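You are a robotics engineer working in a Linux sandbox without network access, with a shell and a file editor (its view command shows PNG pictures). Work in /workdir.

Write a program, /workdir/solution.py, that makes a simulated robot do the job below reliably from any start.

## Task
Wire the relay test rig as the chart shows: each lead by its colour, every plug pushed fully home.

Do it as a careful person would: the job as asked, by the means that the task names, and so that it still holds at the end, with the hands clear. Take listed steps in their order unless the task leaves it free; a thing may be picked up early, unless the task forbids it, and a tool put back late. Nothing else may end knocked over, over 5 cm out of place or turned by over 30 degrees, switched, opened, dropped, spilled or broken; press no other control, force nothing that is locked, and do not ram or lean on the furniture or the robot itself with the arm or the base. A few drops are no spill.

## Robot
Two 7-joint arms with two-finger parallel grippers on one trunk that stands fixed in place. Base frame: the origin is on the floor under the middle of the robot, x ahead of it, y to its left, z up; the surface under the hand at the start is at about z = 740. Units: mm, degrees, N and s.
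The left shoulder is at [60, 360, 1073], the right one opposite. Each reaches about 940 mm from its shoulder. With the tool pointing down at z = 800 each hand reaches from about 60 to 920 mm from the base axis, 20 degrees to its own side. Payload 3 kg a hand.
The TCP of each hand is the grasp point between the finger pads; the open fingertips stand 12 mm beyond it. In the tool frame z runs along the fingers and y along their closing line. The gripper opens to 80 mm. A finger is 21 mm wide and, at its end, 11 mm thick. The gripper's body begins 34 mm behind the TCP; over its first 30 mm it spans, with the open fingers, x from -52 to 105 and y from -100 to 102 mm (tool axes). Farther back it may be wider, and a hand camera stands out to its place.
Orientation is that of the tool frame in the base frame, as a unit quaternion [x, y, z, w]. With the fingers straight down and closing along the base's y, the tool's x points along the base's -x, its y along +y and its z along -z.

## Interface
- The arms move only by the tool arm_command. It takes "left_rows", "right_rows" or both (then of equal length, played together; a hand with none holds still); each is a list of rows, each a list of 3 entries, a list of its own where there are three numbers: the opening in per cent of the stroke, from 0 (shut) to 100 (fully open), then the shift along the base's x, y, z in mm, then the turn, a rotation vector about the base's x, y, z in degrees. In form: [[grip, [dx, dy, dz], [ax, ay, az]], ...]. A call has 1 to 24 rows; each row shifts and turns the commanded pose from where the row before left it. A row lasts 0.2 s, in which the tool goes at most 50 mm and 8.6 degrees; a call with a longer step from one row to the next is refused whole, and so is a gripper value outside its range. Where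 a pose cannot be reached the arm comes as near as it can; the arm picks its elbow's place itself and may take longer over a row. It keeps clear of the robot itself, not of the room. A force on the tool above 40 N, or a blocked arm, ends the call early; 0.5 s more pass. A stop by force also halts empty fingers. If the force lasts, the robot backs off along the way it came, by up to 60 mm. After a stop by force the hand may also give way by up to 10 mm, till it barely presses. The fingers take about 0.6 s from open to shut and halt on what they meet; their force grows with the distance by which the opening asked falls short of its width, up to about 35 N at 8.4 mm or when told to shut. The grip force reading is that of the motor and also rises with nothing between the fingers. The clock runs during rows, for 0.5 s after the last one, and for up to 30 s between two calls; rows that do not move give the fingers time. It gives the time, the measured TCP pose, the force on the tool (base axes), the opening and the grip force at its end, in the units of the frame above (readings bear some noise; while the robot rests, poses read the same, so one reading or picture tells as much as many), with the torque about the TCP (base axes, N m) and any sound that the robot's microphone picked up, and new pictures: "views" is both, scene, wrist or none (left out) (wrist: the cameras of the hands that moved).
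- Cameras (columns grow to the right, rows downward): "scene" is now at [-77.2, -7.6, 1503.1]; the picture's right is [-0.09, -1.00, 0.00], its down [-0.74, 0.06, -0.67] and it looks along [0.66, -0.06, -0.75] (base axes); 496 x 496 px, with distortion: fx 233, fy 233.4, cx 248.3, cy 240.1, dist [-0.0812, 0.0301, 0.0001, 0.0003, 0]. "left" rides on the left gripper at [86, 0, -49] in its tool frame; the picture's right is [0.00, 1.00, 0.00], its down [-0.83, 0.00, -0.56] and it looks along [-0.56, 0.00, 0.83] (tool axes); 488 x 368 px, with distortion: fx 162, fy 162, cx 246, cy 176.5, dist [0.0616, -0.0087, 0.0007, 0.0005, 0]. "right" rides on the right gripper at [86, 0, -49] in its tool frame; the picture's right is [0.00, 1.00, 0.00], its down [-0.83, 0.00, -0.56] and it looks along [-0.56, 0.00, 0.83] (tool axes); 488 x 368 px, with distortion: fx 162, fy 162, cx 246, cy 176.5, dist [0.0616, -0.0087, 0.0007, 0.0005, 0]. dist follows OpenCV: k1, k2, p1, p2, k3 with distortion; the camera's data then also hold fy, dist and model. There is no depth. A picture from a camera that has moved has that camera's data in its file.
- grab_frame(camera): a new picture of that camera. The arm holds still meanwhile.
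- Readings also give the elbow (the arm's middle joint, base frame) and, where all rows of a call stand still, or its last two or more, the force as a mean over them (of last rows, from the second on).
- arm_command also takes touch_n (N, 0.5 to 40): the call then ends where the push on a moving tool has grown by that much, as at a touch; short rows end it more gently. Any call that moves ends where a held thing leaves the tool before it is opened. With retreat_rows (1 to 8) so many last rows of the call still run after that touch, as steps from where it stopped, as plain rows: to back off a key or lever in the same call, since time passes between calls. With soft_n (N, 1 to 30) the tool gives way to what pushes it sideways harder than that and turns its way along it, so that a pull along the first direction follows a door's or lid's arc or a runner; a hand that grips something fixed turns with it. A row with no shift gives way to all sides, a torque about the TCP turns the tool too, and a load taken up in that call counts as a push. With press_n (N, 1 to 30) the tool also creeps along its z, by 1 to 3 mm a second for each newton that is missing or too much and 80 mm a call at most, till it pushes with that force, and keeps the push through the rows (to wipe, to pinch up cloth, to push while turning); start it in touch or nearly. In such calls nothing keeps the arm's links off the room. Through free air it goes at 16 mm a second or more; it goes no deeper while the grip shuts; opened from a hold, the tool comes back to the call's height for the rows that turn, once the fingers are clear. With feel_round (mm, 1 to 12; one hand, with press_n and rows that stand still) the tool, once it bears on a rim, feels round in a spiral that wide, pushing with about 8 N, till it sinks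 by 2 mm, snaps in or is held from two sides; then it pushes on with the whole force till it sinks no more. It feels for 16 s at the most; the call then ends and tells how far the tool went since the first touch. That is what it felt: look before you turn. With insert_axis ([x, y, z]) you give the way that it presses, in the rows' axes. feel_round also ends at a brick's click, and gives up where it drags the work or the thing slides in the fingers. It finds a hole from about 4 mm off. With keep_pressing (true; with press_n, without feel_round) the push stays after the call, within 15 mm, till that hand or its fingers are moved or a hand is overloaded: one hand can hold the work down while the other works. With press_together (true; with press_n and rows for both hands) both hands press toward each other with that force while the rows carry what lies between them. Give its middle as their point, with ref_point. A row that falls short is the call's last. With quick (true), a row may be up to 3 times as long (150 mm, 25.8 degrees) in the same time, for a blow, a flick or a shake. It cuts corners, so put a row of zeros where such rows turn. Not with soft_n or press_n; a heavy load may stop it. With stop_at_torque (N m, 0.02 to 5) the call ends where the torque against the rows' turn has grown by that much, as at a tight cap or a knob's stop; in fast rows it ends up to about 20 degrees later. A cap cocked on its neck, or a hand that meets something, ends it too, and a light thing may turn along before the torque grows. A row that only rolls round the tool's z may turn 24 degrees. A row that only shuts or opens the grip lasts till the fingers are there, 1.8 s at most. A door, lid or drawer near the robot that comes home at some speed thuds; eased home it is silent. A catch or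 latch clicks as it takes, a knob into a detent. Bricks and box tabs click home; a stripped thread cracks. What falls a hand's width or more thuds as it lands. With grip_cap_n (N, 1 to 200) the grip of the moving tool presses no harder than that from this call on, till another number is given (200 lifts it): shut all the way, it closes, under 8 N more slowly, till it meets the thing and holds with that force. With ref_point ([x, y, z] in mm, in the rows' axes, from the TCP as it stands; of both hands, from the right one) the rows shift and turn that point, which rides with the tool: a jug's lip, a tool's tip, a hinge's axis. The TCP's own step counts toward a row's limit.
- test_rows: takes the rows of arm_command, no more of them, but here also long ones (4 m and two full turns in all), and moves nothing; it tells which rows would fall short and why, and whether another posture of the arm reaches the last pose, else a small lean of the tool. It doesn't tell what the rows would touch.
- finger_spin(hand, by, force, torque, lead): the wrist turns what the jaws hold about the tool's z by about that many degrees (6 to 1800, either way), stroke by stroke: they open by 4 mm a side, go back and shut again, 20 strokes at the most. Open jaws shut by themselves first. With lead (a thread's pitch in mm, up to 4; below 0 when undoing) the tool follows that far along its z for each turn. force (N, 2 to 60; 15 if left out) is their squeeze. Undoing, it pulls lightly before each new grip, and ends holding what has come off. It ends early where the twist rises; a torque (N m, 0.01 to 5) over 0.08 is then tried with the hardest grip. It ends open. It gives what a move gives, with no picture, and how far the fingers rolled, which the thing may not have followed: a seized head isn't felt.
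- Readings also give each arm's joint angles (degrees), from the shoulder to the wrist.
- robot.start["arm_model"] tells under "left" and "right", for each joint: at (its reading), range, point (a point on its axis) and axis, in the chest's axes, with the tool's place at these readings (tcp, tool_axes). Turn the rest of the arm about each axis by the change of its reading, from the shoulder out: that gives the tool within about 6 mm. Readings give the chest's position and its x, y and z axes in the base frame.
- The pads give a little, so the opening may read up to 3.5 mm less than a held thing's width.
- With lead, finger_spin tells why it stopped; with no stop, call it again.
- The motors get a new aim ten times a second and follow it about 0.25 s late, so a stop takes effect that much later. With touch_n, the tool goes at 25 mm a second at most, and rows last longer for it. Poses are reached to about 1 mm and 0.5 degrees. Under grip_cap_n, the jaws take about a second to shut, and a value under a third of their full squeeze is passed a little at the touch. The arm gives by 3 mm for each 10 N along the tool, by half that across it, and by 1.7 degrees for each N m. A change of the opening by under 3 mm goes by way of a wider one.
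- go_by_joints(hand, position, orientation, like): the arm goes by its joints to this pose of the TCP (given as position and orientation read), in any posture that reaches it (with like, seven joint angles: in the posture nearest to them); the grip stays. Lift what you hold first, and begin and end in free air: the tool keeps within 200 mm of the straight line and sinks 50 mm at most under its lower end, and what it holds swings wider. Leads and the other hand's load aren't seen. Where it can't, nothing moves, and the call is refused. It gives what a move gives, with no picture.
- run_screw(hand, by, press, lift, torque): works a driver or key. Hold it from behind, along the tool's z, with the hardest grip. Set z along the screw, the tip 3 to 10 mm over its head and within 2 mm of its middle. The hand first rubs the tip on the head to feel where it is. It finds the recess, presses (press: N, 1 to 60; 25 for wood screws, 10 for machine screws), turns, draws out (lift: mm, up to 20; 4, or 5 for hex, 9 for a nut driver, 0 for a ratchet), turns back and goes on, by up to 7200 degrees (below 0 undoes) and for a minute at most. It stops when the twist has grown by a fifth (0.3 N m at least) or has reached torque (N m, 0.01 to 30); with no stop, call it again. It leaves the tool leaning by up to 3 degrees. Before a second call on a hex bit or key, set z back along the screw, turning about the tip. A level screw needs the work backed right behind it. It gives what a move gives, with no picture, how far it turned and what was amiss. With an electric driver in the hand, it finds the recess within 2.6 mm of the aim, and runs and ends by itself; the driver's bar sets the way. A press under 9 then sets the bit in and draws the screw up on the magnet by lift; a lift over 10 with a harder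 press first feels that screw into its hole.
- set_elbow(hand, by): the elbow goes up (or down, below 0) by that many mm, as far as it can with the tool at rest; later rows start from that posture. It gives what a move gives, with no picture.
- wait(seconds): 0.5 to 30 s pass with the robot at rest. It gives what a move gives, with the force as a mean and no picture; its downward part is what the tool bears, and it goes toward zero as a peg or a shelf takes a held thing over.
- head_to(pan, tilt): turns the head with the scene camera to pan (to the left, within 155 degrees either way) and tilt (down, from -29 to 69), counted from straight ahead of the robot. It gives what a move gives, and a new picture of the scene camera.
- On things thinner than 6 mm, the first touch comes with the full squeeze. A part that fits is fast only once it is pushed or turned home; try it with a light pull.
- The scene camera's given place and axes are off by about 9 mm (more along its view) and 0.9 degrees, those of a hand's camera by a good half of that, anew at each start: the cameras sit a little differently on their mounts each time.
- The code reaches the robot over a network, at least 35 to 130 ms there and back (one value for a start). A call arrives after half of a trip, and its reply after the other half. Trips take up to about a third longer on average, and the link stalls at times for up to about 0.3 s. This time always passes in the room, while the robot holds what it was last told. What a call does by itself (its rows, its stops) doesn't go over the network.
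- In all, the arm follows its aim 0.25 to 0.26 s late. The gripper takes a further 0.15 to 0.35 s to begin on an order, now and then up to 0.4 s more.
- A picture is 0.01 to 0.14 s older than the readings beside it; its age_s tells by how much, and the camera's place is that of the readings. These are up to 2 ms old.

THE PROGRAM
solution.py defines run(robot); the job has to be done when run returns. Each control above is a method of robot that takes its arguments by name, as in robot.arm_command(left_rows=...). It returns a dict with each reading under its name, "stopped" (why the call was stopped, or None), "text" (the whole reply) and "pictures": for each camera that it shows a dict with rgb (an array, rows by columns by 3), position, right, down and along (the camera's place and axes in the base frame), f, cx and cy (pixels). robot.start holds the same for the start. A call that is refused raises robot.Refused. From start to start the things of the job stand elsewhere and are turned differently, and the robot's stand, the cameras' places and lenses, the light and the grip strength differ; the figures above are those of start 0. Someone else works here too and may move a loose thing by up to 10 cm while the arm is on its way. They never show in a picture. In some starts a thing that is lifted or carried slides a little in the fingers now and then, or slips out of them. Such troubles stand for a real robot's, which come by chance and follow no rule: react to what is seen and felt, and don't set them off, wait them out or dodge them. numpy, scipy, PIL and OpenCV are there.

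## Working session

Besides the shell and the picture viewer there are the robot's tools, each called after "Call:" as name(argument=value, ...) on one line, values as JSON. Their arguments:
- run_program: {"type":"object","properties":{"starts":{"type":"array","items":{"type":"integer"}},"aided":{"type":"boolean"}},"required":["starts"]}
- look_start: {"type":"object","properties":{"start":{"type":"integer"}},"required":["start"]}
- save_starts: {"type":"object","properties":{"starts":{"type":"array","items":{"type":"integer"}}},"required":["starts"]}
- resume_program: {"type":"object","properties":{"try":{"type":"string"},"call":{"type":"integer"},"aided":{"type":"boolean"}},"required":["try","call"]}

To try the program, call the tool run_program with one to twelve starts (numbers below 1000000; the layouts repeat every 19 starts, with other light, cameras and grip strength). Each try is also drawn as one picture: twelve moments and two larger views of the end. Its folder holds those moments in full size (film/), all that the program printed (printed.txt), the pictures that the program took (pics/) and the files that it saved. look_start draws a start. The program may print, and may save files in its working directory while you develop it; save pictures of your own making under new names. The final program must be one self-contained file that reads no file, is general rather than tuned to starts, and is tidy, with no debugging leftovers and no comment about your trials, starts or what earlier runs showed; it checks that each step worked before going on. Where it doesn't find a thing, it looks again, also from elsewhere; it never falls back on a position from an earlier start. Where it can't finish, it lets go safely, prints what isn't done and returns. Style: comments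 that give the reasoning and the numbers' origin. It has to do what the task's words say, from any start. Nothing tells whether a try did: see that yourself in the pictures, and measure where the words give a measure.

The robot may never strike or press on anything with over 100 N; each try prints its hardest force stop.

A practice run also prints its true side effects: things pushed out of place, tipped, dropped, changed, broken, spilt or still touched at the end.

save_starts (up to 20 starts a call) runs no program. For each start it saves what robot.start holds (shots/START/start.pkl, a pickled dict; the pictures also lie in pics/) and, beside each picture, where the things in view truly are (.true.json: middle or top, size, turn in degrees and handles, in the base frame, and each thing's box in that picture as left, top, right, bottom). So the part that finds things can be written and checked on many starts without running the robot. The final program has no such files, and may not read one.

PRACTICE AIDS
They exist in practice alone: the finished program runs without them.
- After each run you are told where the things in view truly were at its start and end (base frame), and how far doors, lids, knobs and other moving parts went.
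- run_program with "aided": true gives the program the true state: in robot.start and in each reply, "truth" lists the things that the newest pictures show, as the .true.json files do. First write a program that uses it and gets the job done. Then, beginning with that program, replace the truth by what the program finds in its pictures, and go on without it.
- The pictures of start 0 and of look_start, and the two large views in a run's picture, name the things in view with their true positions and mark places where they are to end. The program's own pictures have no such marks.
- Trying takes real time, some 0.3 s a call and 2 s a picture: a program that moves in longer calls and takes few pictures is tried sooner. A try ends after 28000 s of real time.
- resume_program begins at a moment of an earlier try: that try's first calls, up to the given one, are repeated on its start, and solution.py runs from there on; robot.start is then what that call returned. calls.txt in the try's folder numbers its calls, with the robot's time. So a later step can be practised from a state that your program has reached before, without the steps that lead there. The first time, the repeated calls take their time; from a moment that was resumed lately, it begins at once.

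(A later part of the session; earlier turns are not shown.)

View /workdir/tmp/c.png

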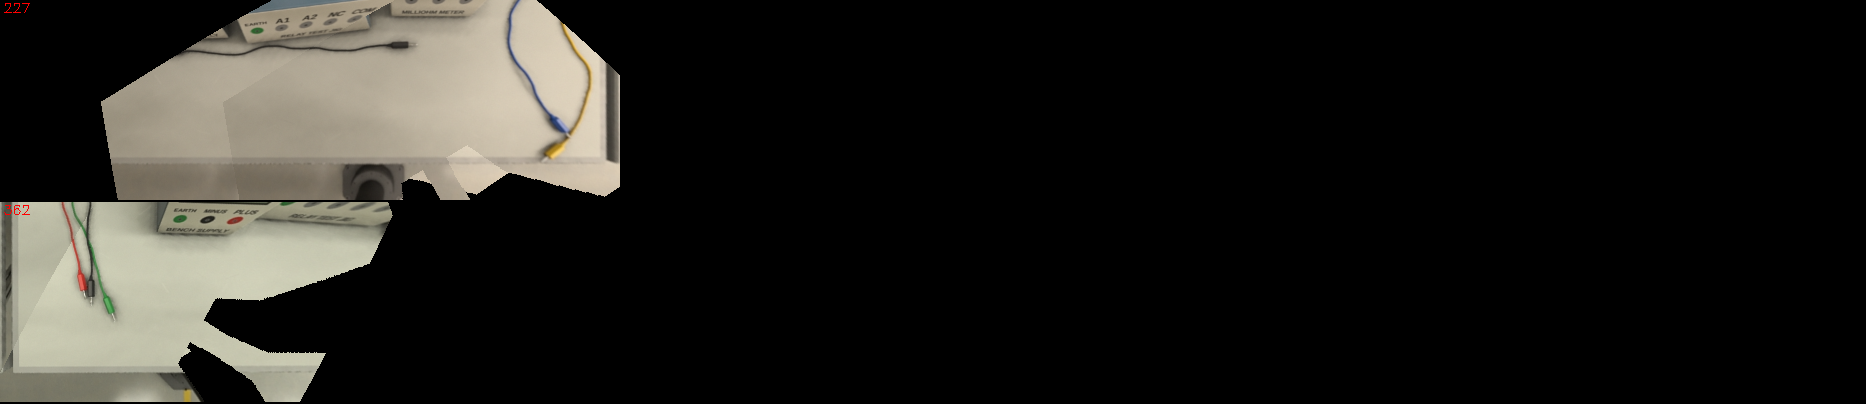

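```bash
cd /workdir && wc -l src/* && cat src/e_0chain.py
```

```text
  145 src/a_base.py
  162 src/b_rig.py
   38 src/c_chart.py
  231 src/d_leads.py
  151 src/e_0chain.py
  179 src/e_arm.py
   50 src/f_hand.py
  639 src/g_job.py
 1595 total

# ---------------------------------------------------------------------------
# Postures
# ---------------------------------------------------------------------------
LEAN = 44.0                 # below 38 the camera meets the lids, above 54 the palm the table
GRIP_Z = TABLE + 16.7       # TCP height at which the leaning fingertips just miss the table
Pose = namedtuple('Pose', 'point heading lean roll', defaults=(LEAN, 0.0))
Leg = namedtuple('Leg', 'first last count ease')


def lifted(pose, z):
    return pose._replace(point=at_height(pose.point, z))


def steps(start, poses, mm=50.0, degrees=12.0):
    """The way from start through the poses, cut into steps no longer than that."""
    way = []
    for a, b in zip([start, *poses], poses):
        turn = np.linalg.norm(np.subtract(b[1:], a[1:]))
        count = int(np.ceil(max(np.linalg.norm(b.point - a.point) / mm, turn / degrees, 1)))
        way += [Pose(*(p + t * (q - p) for p, q in zip(a, b))) for t in np.arange(1, count + 1) / count]
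    return way


class Chain:
    """An arm's joints, for many postures (rows of seven angles in radians) at once.

    Under rows the arm moves its joints as little as it can, so the elbow drifts,
    and the posture in which a way is begun decides whether it can be finished."""

    def __init__(self, start, side):
        model, chest = start['arm_model'][side], np.array(start['chest axes'])
        self.sign, self.boxes = (1 if side == 'left' else -1), []
        self.rest, (self.low, self.high) = np.radians(model['at']), np.radians(model['range']).T
        self.points = start['chest position'] + np.array([*model['point'], model['tcp']]) @ chest
        self.axes, self.tool = np.array(model['axis']) @ chest, (np.array(model['tool_axes']) @ chest).T
        # First guesses have the elbow out to its own side. With it straight up,
        # joint 6 reaches its end when the fingers lean toward the panels.
        self.guesses = np.radians(np.random.default_rng(0).uniform(
            (-120, 40, 50, 80, -150, 30, -170), (-10, 90, 130, 150, -50, 120, 40), (24, 7)))
        # The ease of a grip on the table goes by the distance from the shoulder and the turn against that line.
        reach, turn = np.meshgrid(np.arange(180, 990, 30.0), np.arange(-180, 181, 15.0), indexing='ij')
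        spots = at_height(self.points[0], GRIP_Z) + reach.reshape(-1, 1) * along(0.0)
        self.tables = {lean: self.best([Pose(*pair, lean) for pair in zip(spots, turn.ravel())]).reshape(turn.shape)
                       for lean in (0.0, LEAN)}

    def frames(self, q):
        """A point on each joint's axis and then the TCP, the joints' axes, and the tool's axes."""
        turns = Rotation.from_rotvec(((q - self.rest)[..., None] * self.axes).reshape(-1, 3)).as_matrix().reshape(-1, 7, 3, 3)
        turn, points, axes = np.eye(3), [np.tile(self.points[0], (len(q), 1))], []
        for n in range(7):
            turn = turn @ turns[:, n]
            axes.append(turn @ self.axes[n])
            points.append(points[-1] + turn @ (self.points[n + 1] - self.points[n]))
        return np.stack(points, 1), np.stack(axes, 1), turn @ self.tool

    def rates(self, q):
        """How each joint shifts and turns the tool, 300 mm counting as a radian; and the tool's place and axes."""
        points, axes, tool = self.frames(q)
        return np.concatenate([np.cross(axes, points[:, 7:] - points[:, :7]) / 300, axes], 2), points[:, 7], tool

    def solve(self, q, poses, rounds):
        """The postures nearest to q that reach the poses (each for an equal share of q), and their ease."""
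        goal, axes = (np.repeat(part, len(q) // len(poses), 0)
                      for part in ([pose.point for pose in poses], [tool_axes(*pose[1:]) for pose in poses]))
        for _ in range(rounds):
            rates, point, tool = self.rates(q)
            miss = np.c_[(goal - point) / 300, Rotation.from_matrix(axes @ tool.transpose(0, 2, 1)).as_rotvec()]
            step = (rates @ np.linalg.solve(rates.transpose(0, 2, 1) @ rates + 2e-4 * np.eye(6), miss[..., None]))[..., 0]
            q = np.clip(q + step / np.maximum(np.abs(step).max(1, keepdims=True) / 0.4, 1), self.low, self.high)
        return q, np.clip(np.minimum(self.ease(q), 2 - 100 * np.linalg.norm(miss, axis=1)), -1, 1)

    def ease(self, q):
        """Below 0 for a posture that can't be taken, 1 or more for one with room all round."""
        points, axes, _ = self.frames(q)
        angles, elbow = np.degrees(q), points[:, 3]
        # At the wrist the forearm bulges inward: 85 mm along joint 6, and 65 round that.
        bulge = points[:, 5] - 85 * self.sign * axes[:, 5]
        room = np.min([bulge[:, 2] - TABLE] + [box.distance(bulge) for box in self.boxes], 0)
        # With the upper arm upright or tipped inward, joints 1 and 3 may spin: possible, but a last resort.
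        outward = np.maximum(np.minimum(angles[:, 1] - 8, angles[:, 2] + 20) / 15, 0.1)
        return np.min([outward, (np.degrees(np.minimum(q - self.low, self.high - q)).min(1) - 1) / 15,
                       (angles[:, 3] - 33) / 20,     # the arm is at full stretch at 27 degrees
                       (161 - angles[:, 3]) / 8,     # and from 160 on it shies from its own shoulder
                       (elbow[:, 2] - TABLE - 220) / 80,                      # the elbow stays over the next bench's things
                       (np.linalg.norm(elbow[:, :2], axis=1) - 200) / 60,     # and clear of the head
                       (room - 72) / 25], 0)

    def best(self, poses):
        """The ease of the best posture for each pose."""
        return self.solve(np.tile(self.guesses, (len(poses), 1)), poses, 16)[1].reshape(len(poses), -1).max(1)

    def strain(self, points, headings, lean=LEAN):
        """For grips on the table: 0 for an easy one, up to 2 at the limits, infinite beyond them."""
        away = points[..., :2] - self.points[0, :2]
        turn = wrap(headings - np.degrees(np.arctan2(away[..., 1], away[..., 0])))
        index = np.reshape([(np.linalg.norm(away, axis=-1) - 180) / 30, (turn + 180) / 15], (2, -1))
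        ease = map_coordinates(self.tables[min(lean, LEAN)], index, order=1, cval=-1).reshape(np.shape(turn))
        return np.where(ease < -0.3, np.inf, np.clip(1.6 - 2 * ease, 0, 2))

    def turned_out(self, poses):
        """The way through the poses in short steps, the fingers turned outward where it runs close to
        the shoulder. The wrist then keeps its distance: that takes no turn at 440 mm, 100 degrees at 260."""
        way = steps(poses[0], poses[1:], 40.0, 8.0)
        away, heading = np.array([pose.point[:2] for pose in way]) - self.points[0, :2], np.array([pose.heading for pose in way])
        least = 100 * np.sqrt(np.maximum(440 - np.linalg.norm(away, axis=1), 0) / 180)
        more = (least > 0) * (least - self.sign * (heading - np.degrees(np.arctan2(away[:, 1], away[:, 0]))))
        number = np.arange(len(way))
        more = np.maximum((more - 8.0 * np.abs(number - number[:, None])).max(1), 0)
        return [pose._replace(heading=pose.heading + self.sign * turn) for pose, turn in zip(way, more)]

    def swings(self, q, pose):
        """The postures that raising or lowering the elbow leads to from q, the nearest first."""
        idle = np.linalg.svd(self.rates(q[None])[0][0])[0][:, -1]
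        fan, ease = self.solve(q + np.r_[0:1.7:17j, 0:-1.7:17j][:, None] * idle, [pose], 6)
        rise = np.diff(self.frames(fan)[0][:, 3, 2].reshape(2, -1))
        onward = (rise * np.sign(rise[:, :1]) > 1) & (ease.reshape(2, -1)[:, 1:] > min(ease[0], 0) - 0.02)
        onward &= (rise[:, :1] * rise[::-1, :1] < 0) | (fan[1::17, 2:3] > fan[0, 2])     # from its top it sinks outward
        reached = np.logical_and.accumulate(onward, 1)
        return np.r_[fan[:1], fan.reshape(2, -1, 7)[:, 1:].transpose(1, 0, 2)[reached.T]]

    def leg(self, postures, way, worth=0.02):
        """The best of the postures to set out in, and how far to go before the
        elbow is set anew. worth is the ease that one more step makes up for."""
        trail, eases = [postures], []
        for pose in way[:18]:
            q, ease = self.solve(trail[-1], [pose], 3)
            trail.append(q)
            eases.append(ease)
        worst = np.minimum.accumulate(eases)
        score = np.minimum(worst, 0.7) + 0.1 * worst + 3 * np.minimum(worst - 0.1, 0) + worth * np.arange(len(worst))[:, None]
        score[:, 0] += 0.05      # the first needs no swing
        step, n = np.unravel_index(score.argmax(), score.shape)
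        return Leg(postures[n], trail[step + 1][n], step + 1, worst[step, n])

    def plan(self, poses, q=None):
        """The least ease along a way and the posture to begin it in, from q or from any posture."""
        way, legs = steps(poses[0], poses[1:] or poses), []
        if q is None:
            postures, ease = self.solve(self.guesses, poses[:1], 16)
            if ease.max() < 0:
                return ease.max(), None
            postures = postures[ease >= min(ease.max(), 0.3)]
        else:
            postures = self.swings(q, poses[0])
        while True:
            legs.append(self.leg(postures, way))
            here, *way = way[legs[-1].count - 1:]
            if legs[-1].ease < 0 or not way:
                return min(leg.ease for leg in legs), legs[0].first
            postures = self.swings(legs[-1].last, here)
```

```bash
cd /workdir && cat src/e_arm.py
```

```text
# ---------------------------------------------------------------------------
# The arms
# ---------------------------------------------------------------------------
HIGH = TABLE + 150.0    # with the TCP here the whole hand passes over the instruments


def smoothed(start, way, span):
    """A running mean over so many steps. Over 6 rows, one swing of a hanging lead, it sets none off."""
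    values = np.array([[*pose.point, *pose[1:]] for pose in [start] * (span - 1) + way + way[-1:] * (span - 1)])
    means = [values[n:n + span].mean(0) for n in range(len(values) - span + 1)]
    return [Pose(mean[:3], *mean[3:]) for mean in means]


class Arm:
    """One arm. It keeps the commanded pose itself, since rows count from that
    and the measured one lags it by a millimetre or two."""

    def __init__(self, robot, side):
        self.robot, self.side = robot, side
        self.sign = 1 if side == 'left' else -1
        self.chain, self.mount = Chain(robot.start, side), np.zeros(6)
        self.fence = 620.0      # beyond this x the hand only goes straight on and back, past the chart
        self.reply, self.heard = robot.start, ''
        self.opening = self.read('grip_width')
        self.aim = Pose(None, 180.0 * self.sign, 0.0)
        self.resync()
        self.home = Pose(np.array([540.0, 560.0 * self.sign, TABLE + 340]), 60.0 * self.sign)

    def read(self, name):
        return np.array(self.reply[f'{self.side}_{name}'], float)

    def resync(self):
        """After a stop, the commanded pose is where the tool is."""
        self.axes = Rotation.from_quat(self.read('orientation')).as_matrix()
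        x, y, z = self.axes.T
        heading = np.degrees(np.arctan2(y[0], -y[1]))
        self.aim = Pose(self.read('position'), self.aim.heading + wrap(heading - self.aim.heading),
                        np.degrees(np.arctan2(x[2], -z[2])), -np.degrees(np.arcsin(y[2])))

    def _rows(self, poses, mm):
        rows, point, axes = [], self.aim.point, self.axes
        for pose in steps(self.aim, poses, mm, 8.01):
            new = tool_axes(*pose[1:])
            twist = Rotation.from_matrix(new @ axes.T).as_rotvec(degrees=True)
            parts = int(np.ceil(max(np.linalg.norm(twist), 1) / 8.55))
            rows += [self._row((pose.point - point) / parts, twist / parts)] * parts
            point, axes = pose.point, new
        return rows

    def _row(self, shift=np.zeros(3), twist=np.zeros(3)):
        return [float(np.clip(self.opening / 0.8, 0, 100)), shift.tolist(), twist.tolist()]

    def _command(self, rows, **options):
        """Runs rows; False if they were cut short."""
        self.reply = self.robot.arm_command(**{self.side + '_rows': rows}, **options)
        self.heard += self.reply.get('heard', '')
        whole = not self.reply['stopped'] and 'out of reach' not in self.reply['text']
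        if not whole:
            self.resync()
        return whole

    def move(self, *poses, mm=48.0, rest=0, **options):
        """Goes through the poses, then stands for rest rows. False if cut short."""
        rows = self._rows(poses, mm) + [self._row()] * rest
        for n in range(0, len(rows), 24):
            if not self._command(rows[n:n + 24], **options):
                return False
        if poses:
            self.aim = poses[-1]
            self.axes = tool_axes(*self.aim[1:])
        return True

    def follow(self, *poses, rest=0):
        """Moves only if the robot finds the way in reach and clear of itself."""
        rows = self._rows(poses, 48.0)[:24]
        return 'every row' in self.robot.test_rows(**{self.side + '_rows': rows})['text'] and self.move(*poses, rest=rest)

    def settle(self, pose):
        """Takes out what the joints' friction leaves of the way to a pose."""
        for _ in range(3):
            miss = pose.point - self.read('position')
            if np.abs(miss).max() < 0.7 or not self.move(self.aim._replace(point=self.aim.point + miss), rest=1):
                break

    def press(self, way, force, rest, **options):
        """Pushes along a way with a force, for so many rows."""
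        self.move(rest=rest, press_n=force, insert_axis=way.tolist(), **options)
        self.resync()

    def wiggle(self, way, force, pivot, degrees):
        """Pushes along a way while the hand nods once round a pivot, half as far sideways."""
        turn, side = np.linspace(0, 2 * np.pi, 11)[:, None], -self.axes[:, 1]
        ring = degrees * (np.cos(turn) * side + 0.5 * np.sin(turn) * np.cross(way, side))
        twists = np.diff(np.pad(ring, ((1, 2), (0, 0))), axis=0)
        self._command([self._row(twist=twist) for twist in twists], press_n=force, insert_axis=way.tolist(),
                      ref_point=(pivot - self.read('position')).tolist())
        self.resync()

    def set_grip(self, opening):
        self.opening = opening
        return self.move(rest=2)

    def look(self):
        """A picture from the hand, which must be at rest."""
        self.move(rest=1, views='wrist')
        return View(self.reply, self.side, self.mount)

    def joints(self):
        return np.radians(self.read('joint angles'))

    def set_elbow(self, way, worth):
        """Sets the elbow for the first steps of a way; returns that leg of it."""
        postures = self.chain.swings(self.joints(), self.aim)
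        leg = self.chain.leg(postures, way, worth)
        now, then = self.chain.frames(np.array([postures[0], leg.first]))[0][:, 3, 2]
        if abs(then - now) > 3:
            self.reply = self.robot.set_elbow(hand=self.side, by=float(then - now))
        return leg

    def ready(self, *poses):
        """Sets the elbow for a short way that is then gone in one; False if no setting will do."""
        return self.set_elbow(steps(self.aim, poses), 10.0).ease > -0.2

    def carry(self, *poses, mm=45.0, span=1, rest=0):
        """Goes a long way in legs, setting the elbow for each. False if it stops short."""
        way = steps(self.aim, poses, mm, 8.0)
        while way:
            leg = self.set_elbow(way, 0.02)
            part, way = smoothed(self.aim, way[:leg.count], span), way[leg.count:]
            say('    leg', leg.count, '%.2f' % leg.ease, self.aim.point, self.read('joint angles')) if leg.ease < 0.2 else 0
            if leg.ease < -0.2 or not self.follow(*part, rest=0 if way else rest):
                return False
        return True

    def jump(self, pose, like):
        """Goes by the joints, into the posture nearest to like."""
        axes = tool_axes(*pose[1:])
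        try:
            self.reply = self.robot.go_by_joints(
                hand=self.side, position=pose.point.tolist(),
                orientation=Rotation.from_matrix(axes).as_quat().tolist(), like=np.degrees(like).tolist())
        except self.robot.Refused:
            return False
        self.aim, self.axes = pose, axes
        if self.reply['stopped']:
            self.resync()
        return not self.reply['stopped']

    def gate(self, pose, z):
        """The pose, at least that high and drawn back to the fence."""
        return pose._replace(point=np.array([min(pose.point[0], self.fence), pose.point[1], max(pose.point[2], z)]))

    def travel(self, pose, rest=1):
        """Takes the empty hand over the instruments to a pose; False if there is no way."""
        start, end = lifted(self.aim, max(self.aim.point[2], HIGH)), lifted(pose, max(pose.point[2], HIGH))
        a, b = (start, end) if abs(end.point[1] - start.point[1]) < 60 else (self.gate(start, HIGH), self.gate(end, HIGH))
        way = [start, a, b, end]
        way = [start] + [q for p, q in zip(way, way[1:]) if not np.allclose([*p.point, *p[1:]], [*q.point, *q[1:]])]
        way = self.chain.turned_out([start, *way]) + [end, pose]
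        if self.chain.plan([self.aim, *way], self.joints())[0] > 0.1 and self.carry(*way, rest=rest):
            return True
        # By the joints the tool may sink by 50 mm and swing, hence the extra height.
        for outward in (0, 35, 70):
            above = self.gate(pose, HIGH + 80)._replace(heading=pose.heading + outward * self.sign)
            ease, like = self.chain.plan([above, end, pose])
            if ease > 0:
                say('    jump', above.point, above.heading, self.read('joint angles'))
                self.move(lifted(self.aim, max(self.aim.point[2], HIGH)), self.gate(self.aim, HIGH + 80))
                if self.jump(above, like):
                    return self.carry(end, pose, rest=rest)
        return False

    def park(self):
        """Out to its own side, clear of the other arm and of the head's view."""
        if self.reply is self.robot.start:      # the first change of posture is a wide one, so not before the chart
            self.follow(self.home._replace(heading=100.0 * self.sign))
        if np.linalg.norm(self.aim.point - self.home.point) + abs(self.aim.heading - self.home.heading) > 10:
            self.travel(self.home)
```

```bash
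cd /workdir && sed -n 1,420p src/g_job.py
```

```text
# ---------------------------------------------------------------------------
# Grips
# ---------------------------------------------------------------------------
DROP = GRIP_Z - TABLE - PLUG_RADIUS - 0.5      # so far under the TCP a held plug's axis runs
CARRY_Z = TABLE + 95.0      # the fingers pass over the plugs that are in their sockets
STAND_OFF = 105.0           # from this far before its panel the camera sees a socket well
SHOULDER = 29.0             # from the TCP to the shoulder, with the pads at the body's rear end
# A way to hold a plug: its heading less the hand's, the hand's lean and opening, where
# along the body and how high the TCP goes, and the widths that tell of a good hold.
Hold = namedtuple('Hold', 'turn lean opening offset z widths')
HOLDS = [
    # In line and leaning, the only hold that can plug in.
    *(Hold(0, lean, 22.0, BODY / 2 - SHOULDER, GRIP_Z, (11.3, 15.0)) for lean in (LEAN, 50.0)),
    Hold(180, LEAN, 22.0, 0.0, GRIP_Z, (10.5, 18.0)),
    # Upright, the fingertips pass over the 4 mm leads and still reach under the body's widest edge at 6 mm.
    *(Hold(turn, 0.0, 22.0, -3.0, TABLE + 15.7, (10.5, 15.0)) for turn in (0, 180)),
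    # The palm is 200 mm wide, so a plug that lies along a panel is taken from
    # corner to corner, pin and lead passing beside the fingertips.
    *(Hold(turn, lean, 54.0, -2.0, GRIP_Z, (24.0, 42.0)) for turn in (70, -70, 110, -110) for lean in (LEAN, 50.0))]
# Lean and roll of the hand at a socket, the plainest first. Where the next instrument
# stands forward, leaning keeps the palm back and rolling lifts its end over that lid.
STANCES = [(LEAN, 0.0), (50.0, 0.0)] + [(50.0, side * roll) for roll in (10, 15, 20, 25, 30) for side in (1, -1)]
# A lead that hangs from the hand ends 462 mm under the TCP and 58 mm behind it.
HANG_Z, HANG_BACK = TABLE + 490.0, 58.0
LAID = 470.0                # from the TCP to where the lower pin lands, so that the lead ends up taut
Socket = namedtuple('Socket', 'box number')
Stance = namedtuple('Stance', 'lean roll room')
# errand is 'fetch' (lay the plug where it can be taken in line), 'stow' (lay the
# lead beside the instruments) or 'plug'.
Grip = namedtuple('Grip', 'plug arm hold pose socket errand cost')


def grip_pose(middle, heading, hold):
    return Pose(at_height(middle + hold.offset * along(heading), hold.z), heading - hold.turn, hold.lean)


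def socket_pose(socket, distance, rise, lean=LEAN, roll=0.0):
    """The hand facing a socket, its TCP so far before the panel and over the socket's axis."""
    heading = socket.box.heading
    point = socket.box.sockets()[socket.number] - distance * along(heading) + rise * rolled_up(heading, roll)
    return Pose(point, heading, lean, roll)


def paying_out(top, end):
    """Poses from where a lead hangs free down to end: first till its lower plug
    touches, then about round that plug, so that the lead neither drags nor piles up."""
    return [Pose(top.point + (end.point - top.point) * (across, across, down),
                 *(a + across * (b - a) for a, b in zip(top[1:], end[1:])))
            for across, down in ((0, 0), (0, 0), (0, 0), (0, 0.07), (0.1, 0.18), (0.55, 0.42), (0.85, 0.72), (1, 1))]


def before_socket(socket, lean, roll, rise=DROP):
    """The hand with the pin still 30 mm from the panel and clear over the plugs beside it."""
    return socket_pose(socket, SHOULDER + PIN + 30, rise + 20, lean, roll)


def stance_at(socket, walls, lean=None, shoulder=SHOULDER):
    """The plainest stance that leaves 4 mm of room with the plug home, else the roomiest."""
    tried = []
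    for angles in STANCES if lean is None else [(lean, roll) for _, roll in STANCES]:
        pose = socket_pose(socket, shoulder, DROP, *angles)
        tried.append(Stance(*angles, min(clearance(walls, pose, 20.0), headroom(pose, 20.0))))
        if tried[-1].room >= 4:
            break
    return max(tried, key=lambda stance: stance.room)


def clutter(bench, colour, middles, headings, hold):
    """How badly other leads are in the way of a hold: about 2 for a lead that a fingertip would catch."""
    leads, plugs = bench.others(colour), bench.others(colour, 7)
    headings = np.asarray(headings, float)
    tcp = middles + hold.offset * along(headings)
    finger = patch(np.linspace(-9, 9, 7), np.linspace(7, hold.opening / 2 + 13, 8))
    fingers = placed(np.r_[finger, finger * (1, -1)], tcp, headings - hold.turn)
    cost = (17 if hold.lean else 2) * bench.read(leads, fingers).mean(-1) + 15 * bench.read(plugs, fingers).mean(-1)
    if hold.lean > LEAN:      # the plug on the palm's back then comes down to 6 mm
        cost += 3 * bench.read(plugs, placed(patch((-75, -65, -55), np.arange(-18, 19, 6)), tcp, headings - hold.turn)).max(-1)
    return cost + 8 * bench.read(leads, placed(patch(np.linspace(-24, 30, 19), (-4, 0, 4)), middles, headings)).mean(-1)


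def held_shoulder(view, colour, drop):
    """How far the shoulder of a plug held in line stands before the TCP; None if
    no plug shows there. drop is its depth under the TCP."""
    heading = np.degrees(np.arctan2(view.axes[0, 1], -view.axes[1, 1]))
    ahead = np.arange(14, 46, 0.5)
    filled = plug_profile(view, colour, view.tcp - drop * UP, heading, ahead)[:, 13:28].mean(1) > 0.7
    if not filled[4:10].all() or filled.all():
        return None
    return ahead[4 + np.argmin(filled[4:])]


def standing_out(view, socket, colour):
    """By how many mm a plug in a socket is short of home, from where its body
    narrows to the lead (6 mm wide in the picture); None if there is no such plug."""
    away = np.arange(20, 58, 0.5)
    share = plug_profile(view, colour, socket.box.sockets()[socket.number], socket.box.heading + 180, away)
    width = cv2.morphologyEx(0.5 * share.sum(1), cv2.MORPH_CLOSE, np.ones((15, 1), np.uint8)).ravel()
    body = np.median(width[:16])
    return away[np.argmin(width > (body + 6) / 2)] - BODY if body > 9.5 else None


# ---------------------------------------------------------------------------
# The job
# ---------------------------------------------------------------------------
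class Job:
    def __init__(self, robot):
        self.robot = robot
        self.arms = [Arm(robot, side) for side in ('left', 'right')]
        self.boxes, self.wiring, self.bench = [], None, None
        self.stowed = {}        # colour: its lane beside the instruments, 0 being the outermost
        self.fetched = dict.fromkeys(COLOURS, 0)      # how often in a row a plug of that lead was only shifted
        self.due = []           # the leads that may be plugged in now
        self.setbacks = []      # grips that came to nothing
        self.active = None

    def use(self, arm):
        """The arms share the space before the panels, so they take turns."""
        for other in self.arms:
            if other is not arm:
                other.park()
        self.active = arm

    def look_from(self, arm, *poses):
        """A picture from the first of the poses that the arm gets to, or None."""
        self.use(arm)
        for pose in poses:
            if arm.travel(pose):
                return arm.look()
        return None

    # -- Finding things ------------------------------------------------------
    def find_jig(self):
        front = rough_jig(View(self.robot.start, 'scene', np.zeros(6)))
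        for arm in self.arms:
            arm.park()
        for pan, tilt in ((0, 48), (0, 38), (20, 48), (-20, 48)):
            if front is None:
                front = rough_jig(View(self.robot.head_to(pan=pan, tilt=tilt), 'scene', np.zeros(6)))
        return front

    def find_instruments(self, front, back):
        """Sights the sockets with both hands from three sides each, which also
        tells how the cameras sit. back moves the lookouts away from the panels."""
        views = []
        for arm in reversed(self.arms):
            for dx, dy, heading in ((-130, 260, 75), (-160, 130, 80), (-160, -10, 60), (-130, 20, -20)):
                point = at_height(front + (dx - back, dy * arm.sign), HIGH + 10 + abs(back))
                views.append(self.look_from(arm, Pose(point, heading * arm.sign)))
        views = [view for view in views if view]
        boxes = []
        # The supply stands about 240 mm to the left of the jig, the meter as far to its right.
        for name, dy in (('jig', 0), ('supply', 240), ('meter', -240)):
            near = boxes[0].pose[:2] + (0, dy) if boxes else front
            pose, evidence = find_row(views, name, near, np.array([80.0, 70.0]) + abs(back), np.arange(-35, 36, 2.5), slack=2)
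            say(name, pose, evidence)
            if np.sort(evidence)[1] < 0.5:
                return False
            boxes.append(Instrument(name, pose))
        for _ in range(2):
            sightings = [s for view in views for box in boxes for s in sight_sockets(view, box)]
            if {s[1] for s in sightings} != set(boxes):
                return False
            misses = adjust(sightings, boxes, {arm.side: arm.mount for arm in self.arms})
        say('survey', len(misses), 'median %.2f max %.2f' % (np.median(misses), misses.max()), [b.pose for b in boxes], [a.mount for a in self.arms])
        if np.percentile(misses, 80) > 1.0:      # something was moved meanwhile
            return False
        self.boxes, self.bench = boxes, Bench(boxes)
        for arm in self.arms:      # the chart's foot begins 245 mm behind the panels
            arm.chain.boxes, arm.fence = boxes, self.bench.middle[0] + 40
        for view in views:
            view.mask_fingers()
        self.bench.update(views)
        return True

    def read_wiring(self):
        jig = self.boxes[0]
        for arm, dx, dy, z in ((0, -20, 30, 340), (0, -70, 60, 320), (1, -20, -30, 340), (1, -90, -60, 360)):
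            view = self.look_from(self.arms[arm], Pose(at_height(jig.pose[:2] + (dx, dy), TABLE + z), 0.0, 80.0))
            chart = view and read_chart(view, jig)
            if chart:
                named = {box.name: box for box in self.boxes}
                self.wiring = {colour: [Socket(named[name], k) for name, k in ends] for colour, ends in chart.items()}
                say(chart)
                return True
        return False

    def overview(self, arm, spots, z=HIGH + 40):
        """Looks down from spots: ahead of the panels' middle and toward the arm's side.
        At this small lean the fingers hide nothing nearer than the bench's edge."""
        views = []
        for dx, dy in spots:
            point = at_height(self.bench.middle + (dx, dy * arm.sign), z)
            point[0] = max(point[0], 420 - abs(point[1] - 360 * arm.sign) ** 2 / 700)      # not too near the shoulder
            poses = [Pose(point, heading * arm.sign, 20.0) for heading in (30, 60, 90, 120, 150)]
            ease = np.minimum(arm.chain.best(poses), 0.6)
            views.append(self.look_from(arm, *(poses[n] for n in np.argsort(-ease, kind='stable')[:2])))
        self.bench.update([view for view in views if view])

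    def resight(self, view, socket):
        """Brings an instrument's pose up to date; False if this socket didn't show."""
        sightings = sight_sockets(view, socket.box)
        if socket.number not in [s[2] for s in sightings]:
            return False
        before = socket.box.pose.copy()
        misses = adjust(sightings, [socket.box], {})
        say('  resight', socket.box.name, len(sightings), socket.box.pose - before, misses)
        return True

    # -- Choosing ------------------------------------------------------------
    def empty(self, *colours):
        return [socket for colour in colours or COLOURS for socket in self.wiring[colour]
                if socket.number not in socket.box.filled]

    def side(self, colour):
        """1 for a lead that belongs left of the jig's middle, else -1."""
        middle = np.mean([socket.box.sockets()[socket.number][1] for socket in self.wiring[colour]])
        return 1 if middle > self.boxes[0].pose[1] else -1

    def in_front(self):
        """The leads that still lie loose before the panels."""
        return [c for c in COLOURS if self.bench.loose(c) == 2 and c not in self.stowed]

    def must_wait(self, colour):
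        """Whether this lead's plugs would be in the way of the rolled hand at another empty socket."""
        own = self.empty(colour)
        now, then = obstacles(self.boxes), obstacles(self.boxes, own)
        return any(stance_at(other, then).room < min(stance_at(other, now).room - 0.5, 3.0)
                   for other in self.empty() if other not in own)

    def grips(self, plug, arm, hold, walls):
        """What can be done with this hold on a plug, each errand with what speaks against it."""
        pose = grip_pose(plug.middle, plug.heading, hold)
        pose = pose._replace(heading=wrap(pose.heading - 50 * arm.sign) + 50 * arm.sign)
        cost = float(arm.chain.strain(pose.point, pose.heading, hold.lean))
        room = clearance(walls, pose, hold.opening) if cost < np.inf else 0
        if room < 3:
            return []
        colour, own = plug.colour, arm.sign == self.side(plug.colour)
        cost += float(clutter(self.bench, colour, plug.middle, plug.heading, hold)) + max(10 - room, 0) / 10
        cost += 0.1 * (arm is not self.active) + 0.5 * (not own) + 0.3 * (hold.turn % 180 != 0) + 0.15 * (hold.lean != LEAN)
        for old in self.setbacks:
            if old.plug.colour == colour and np.linalg.norm(old.plug.middle - plug.middle) < 20:
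                cost += 1.5 if (old.arm, old.hold.turn, old.hold.lean > 0) == (arm, hold.turn, hold.lean > 0) else 0.3
        # The end nearer the middle goes first; the other plug then lies outside the finished leads.
        socket = min(self.empty(colour), key=lambda s: s.box is not self.boxes[0])
        costs = {'fetch': cost + 1.2 + self.fetched[colour]}
        if own and hold.turn == 0 and colour not in self.due:
            costs['stow'] = cost
        elif own and hold.turn == 0 and hold.lean >= stance_at(socket, walls).lean:
            costs['plug'] = cost
        return [Grip(plug, arm, hold, pose, socket, errand, cost) for errand, cost in costs.items()]

    def choose(self):
        """The next grip. The leads lie across each other, and a finished one would cover
        the rest. So they are first lifted off, the uppermost first, and stowed at the
        sides; then they are wired one by one, and one that is begun is finished."""
        walls, covered, front = obstacles(self.boxes), self.bench.covered(), self.in_front()
        waiting = [c for c in COLOURS if len(front) < 2 and self.bench.loose(c) == 2 and self.must_wait(c)]
        self.due = [c for c in COLOURS if c not in front or (front == [c] and c not in waiting)]
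        ranked = []
        for colour, plugs in self.bench.plugs.items():
            rank = 0 if self.bench.loose(colour) < 2 else 10 + 4 * covered[colour]
            if colour in self.stowed:
                rank += 10 + 6 * (colour in waiting) - 0.6 * self.stowed[colour]
            ranked += [(rank + grip.cost + 2 * (plug.fit < 0.92), grip) for plug in plugs for arm in self.arms
                       for hold in HOLDS for grip in self.grips(plug, arm, hold, walls)]
        ranked.sort(key=lambda pair: pair[0])
        say('  ranked', [(g.plug.colour[:3], round(g.plug.middle[1]), g.arm.side[0], g.hold.turn, round(g.hold.lean), g.errand[0], round(g.cost, 1), round(float(r), 1)) for r, g in ranked[:7]], 'wait', waiting)
        return next((grip for _, grip in ranked if self.way(grip)), None)

    def way(self, grip, q=None):
        """The poses of an errand after the grip: the first that the arm goes with ease, else the easiest, else None."""
        ways = {'fetch': self.fetch_ways, 'stow': self.stow_ways, 'plug': self.plug_ways}[grip.errand](grip)
        best, tried = None, [0.0]
        for way, then in islice(ways, 9):
            start = grip.pose if q is None else grip.arm.aim
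            tried.append(grip.arm.chain.plan([start, grip.pose, *way, *then], q)[0])
            if tried[-1] > max(tried[:-1]):
                best = way
            if max(tried) > 0.45 - 0.04 * len(tried):
                break
        say('  way', grip.errand, grip.plug.colour, np.array(tried[1:]) * 10, best and best[-1][:3])
        return best

    def routes(self, arm, start, end):
        """Ways from one spot to over another with a plug in the hand: low, so that the
        lead stays on the table, or over the instruments where they are in the way."""
        walls = obstacles(self.boxes)
        end = end._replace(heading=start.heading + wrap(end.heading - start.heading))
        need = min(12.0, *(clearance(walls, lifted(pose, CARRY_Z), 40.0) for pose in (start, end)))
        for z in (CARRY_Z, HIGH):
            way = arm.chain.turned_out([lifted(start, GRIP_Z + 30), lifted(start, z), lifted(end, z), lifted(end, CARRY_Z)])
            if z == HIGH or all(clearance(walls, pose, 40.0) >= need for pose in way if pose.point[2] > z - 1):
                yield way

    def hung_ways(self, grip, landing, end):
        """Ways that lift a loose lead clear of the others and lay it out from landing to end."""
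        start, sign = lifted(grip.pose, GRIP_Z + 30), grip.arm.sign
        # What the lead drags along stays well inside the bench's front edge.
        top = Pose(np.array([self.bench.middle[0] - 110, start.point[1], HANG_Z]), max(sign * start.heading, 40) * sign, start.lean)
        for heading in sign * np.array([50.0, 90.0]):
            over = Pose(at_height(landing + HANG_BACK * along(heading), HANG_Z), heading, start.lean)
            yield grip.arm.chain.turned_out(paying_out(top, start)[::-1] + paying_out(over, end))

    def free_lane(self, colour):
        return min(set(range(len(COLOURS))) - {lane for c, lane in self.stowed.items() if self.side(c) == self.side(colour)})

    def stow_ways(self, grip):
        """Ways to a free lane beside the instruments, as far back as the arm reaches. The hand puts
        its plug down where it wants, the other lands less surely, so that keeps farther from the edge."""
        sign, middle, walls = grip.arm.sign, self.bench.middle, obstacles(self.boxes)
        lane = self.free_lane(grip.plug.colour)
        z = GRIP_Z + (14 if grip.hold.lean < LEAN else 0)      # taken upright, the plug ends with its tail down
        ends = [Pose(at_height(middle + (back, sign * (560 - 40 * lane)), z), sign * heading)
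                for back in range(350, 60, -10) for heading in (20, -15, 40)]
        lean = stance_at(grip.socket, walls).lean      # it has to be taken up again with the lean for its socket
        again = [lifted(end, GRIP_Z)._replace(lean=lean) for end in ends]
        ends = (end for end, pose, ease in zip(ends, again, grip.arm.chain.best(again))
                if ease > 0.35 and clearance(walls, pose, 22.0) > 15)
        for end in islice(ends, 0, 10, 3):
            landing = np.array([max(end.point[0] - LAID, middle[0] - 205), middle[1] + sign * (520 - 45 * lane), TABLE])
            for way in self.hung_ways(grip, landing, lifted(end, z + 25)):
                yield way + [end], []

    def landing(self, grip):
        """Where a lead's second plug is to lie: outside the finished leads, within the lead's
        length of the first socket, and far enough from the outer instrument for the palm."""
        sign, front = grip.arm.sign, self.bench.middle[0] - 205
        last = min(socket.box.pose[0] for socket in self.wiring[grip.plug.colour]) - 170
        offsets = patch(np.arange(0, max(last - front, 1), 10), np.arange(280, 400, 10))
        spots = offsets * (1, sign) + (front, grip.socket.box.sockets()[grip.socket.number][1])
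        cost = 30 * self.bench.read(cv2.GaussianBlur(self.bench.others(grip.plug.colour), (0, 0), 25), spots)
        cost += np.linalg.norm(offsets - (15, 350), axis=1) / 200 + np.minimum(grip.arm.chain.strain(spots, 70.0 * sign), 2) / 2
        return at_height(spots[cost.argmin()], TABLE)

    def plug_ways(self, grip):
        """Ways to where the hand sees the socket, and on into it. A loose lead is laid out on the way."""
        socket, lean, walls = grip.socket, grip.pose.lean, obstacles(self.boxes)
        roll = stance_at(socket, walls, lean).roll
        then = [before_socket(socket, lean, roll), socket_pose(socket, SHOULDER - 4, DROP, lean, roll)]
        facing = socket_pose(socket, STAND_OFF, CARRY_Z - SOCKET_Z, lean)
        if self.bench.loose(grip.plug.colour) == 2:
            ways = self.hung_ways(grip, self.landing(grip), facing)
        else:
            ways = self.routes(grip.arm, grip.pose, facing)
        for way in ways:
            yield way, then

    def fetch_ways(self, grip):
        """Ways to free spots from which the plug can be taken in line, even once the other sockets are full."""
        plug, bench = grip.plug, self.bench
        walls = obstacles(self.boxes, [socket for socket in self.empty() if socket != grip.socket])
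        x, y, heading = (a.ravel() for a in np.meshgrid(np.arange(-210, -50, 11.0), np.arange(-500, 501, 12.5),
                                                        np.arange(-135, 136, 15.0)))
        spots = np.c_[x + bench.middle[0], y + bench.middle[1], np.full(len(x), GRIP_Z)]
        moved, turned = np.linalg.norm(spots - plug.middle, axis=1), wrap(heading - plug.heading)
        cost = (turned / 65) ** 2 + moved / 250      # the stiff lead swings a plug back that is turned much
        cost[moved + np.abs(turned) < 45] = np.inf
        cost += grip.arm.chain.strain(spots, grip.pose.heading + turned, grip.hold.lean)
        for swing in (0, -turned / 3):
            cost += self.arms[self.side(plug.colour) < 0].chain.strain(spots, heading + swing)
        for socket in self.wiring[plug.colour]:
            if socket.number in socket.box.filled:
                cost[np.linalg.norm(spots - socket_pose(socket, BODY + BOOT, 0.0).point, axis=1) > CABLE - 30] = np.inf
        for old in self.setbacks:
            cost += 0.5 * (np.linalg.norm(spots - old.plug.middle, axis=1) < 30)
        keep = np.argsort(cost)[:min(4000, np.isfinite(cost).sum())]
        for hold, weight in ((HOLDS[0], 2.0), (grip.hold, 0.7)):
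            cost[keep] += weight * clutter(bench, plug.colour, spots[keep], heading[keep], hold)
        offered = []
        for n in keep[np.argsort(cost[keep])]:
            pose = grip_pose(spots[n], heading[n], grip.hold)
            if (all(np.linalg.norm(spots[n] - spots[m]) + abs(heading[n] - heading[m]) > 40 for m in offered)
                    and all(clearance(walls, grip_pose(spots[n], heading[n] + swing, HOLDS[0]), 22.0) > 12
                            for swing in (0, -turned[n] / 3))
                    and clearance(walls, pose, grip.hold.opening) > 8):
                offered.append(n)
                way = next(self.routes(grip.arm, grip.pose, pose))
                yield way + [pose._replace(heading=way[-1].heading + wrap(pose.heading - way[-1].heading))], []

    # -- Handling ------------------------------------------------------------
    def sight_plug(self, grip, radius):
        """The same grip on the plug as a new picture shows it; None if it is gone or worse off."""
        shown = [p for p in self.bench.update([grip.arm.look()], radius)
                 if p.colour == grip.plug.colour and np.linalg.norm(p.middle - grip.plug.middle) < 40
                 and abs(wrap(p.heading - grip.plug.heading)) < 40]
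        new = next((g for plug in shown for g in self.grips(plug, grip.arm, grip.hold, obstacles(self.boxes))
                    if g.errand == grip.errand), None)
        say('  sighted', [(p.middle, round(p.heading), round(p.fit, 2)) for p in shown], new and round(new.cost, 2))
        if not new or new.cost > grip.cost + 1:
            return None
        return new._replace(pose=new.pose._replace(heading=grip.pose.heading + wrap(new.pose.heading - grip.pose.heading)))

    def approach(self, grip):
        """Brings the open fingers just over a plug, looking twice on the way in case it was moved."""
        arm = grip.arm
        self.use(arm)
        arm.opening = grip.hold.opening
        grip = arm.travel(lifted(grip.pose, HIGH)) and self.sight_plug(grip, 450.0)
        if not grip or not arm.carry(lifted(grip.pose, HIGH), lifted(grip.pose, GRIP_Z + 35), mm=35, rest=1):
            return None
        return self.sight_plug(grip, 130.0)

    def take(self, grip):
        """Grips the plug and lifts it. Returns how far its axis runs under the TCP, or None."""
        arm, hold = grip.arm, grip.hold
        over = lifted(grip.pose, hold.z + 14)
        if not arm.ready(over, grip.pose) or not arm.move(over, mm=12, rest=1):
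            return None
        arm.settle(over)
        if arm.move(arm.aim._replace(point=arm.aim.point - 14 * UP), mm=4, rest=1, touch_n=3.5) and not hold.lean:
            arm.settle(grip.pose)
        short = arm.read('position')[2] - hold.z
        say('  down', arm.read('position') - grip.pose.point, arm.read('force'))
        if short > 6:      # on top of a plug
            return None
        arm.set_grip(0.0)
        say('  shut', arm.read('grip_width'), arm.read('finger_force'), arm.read('force'), arm.read('position') - grip.pose.point)
        narrow, wide = hold.widths
```

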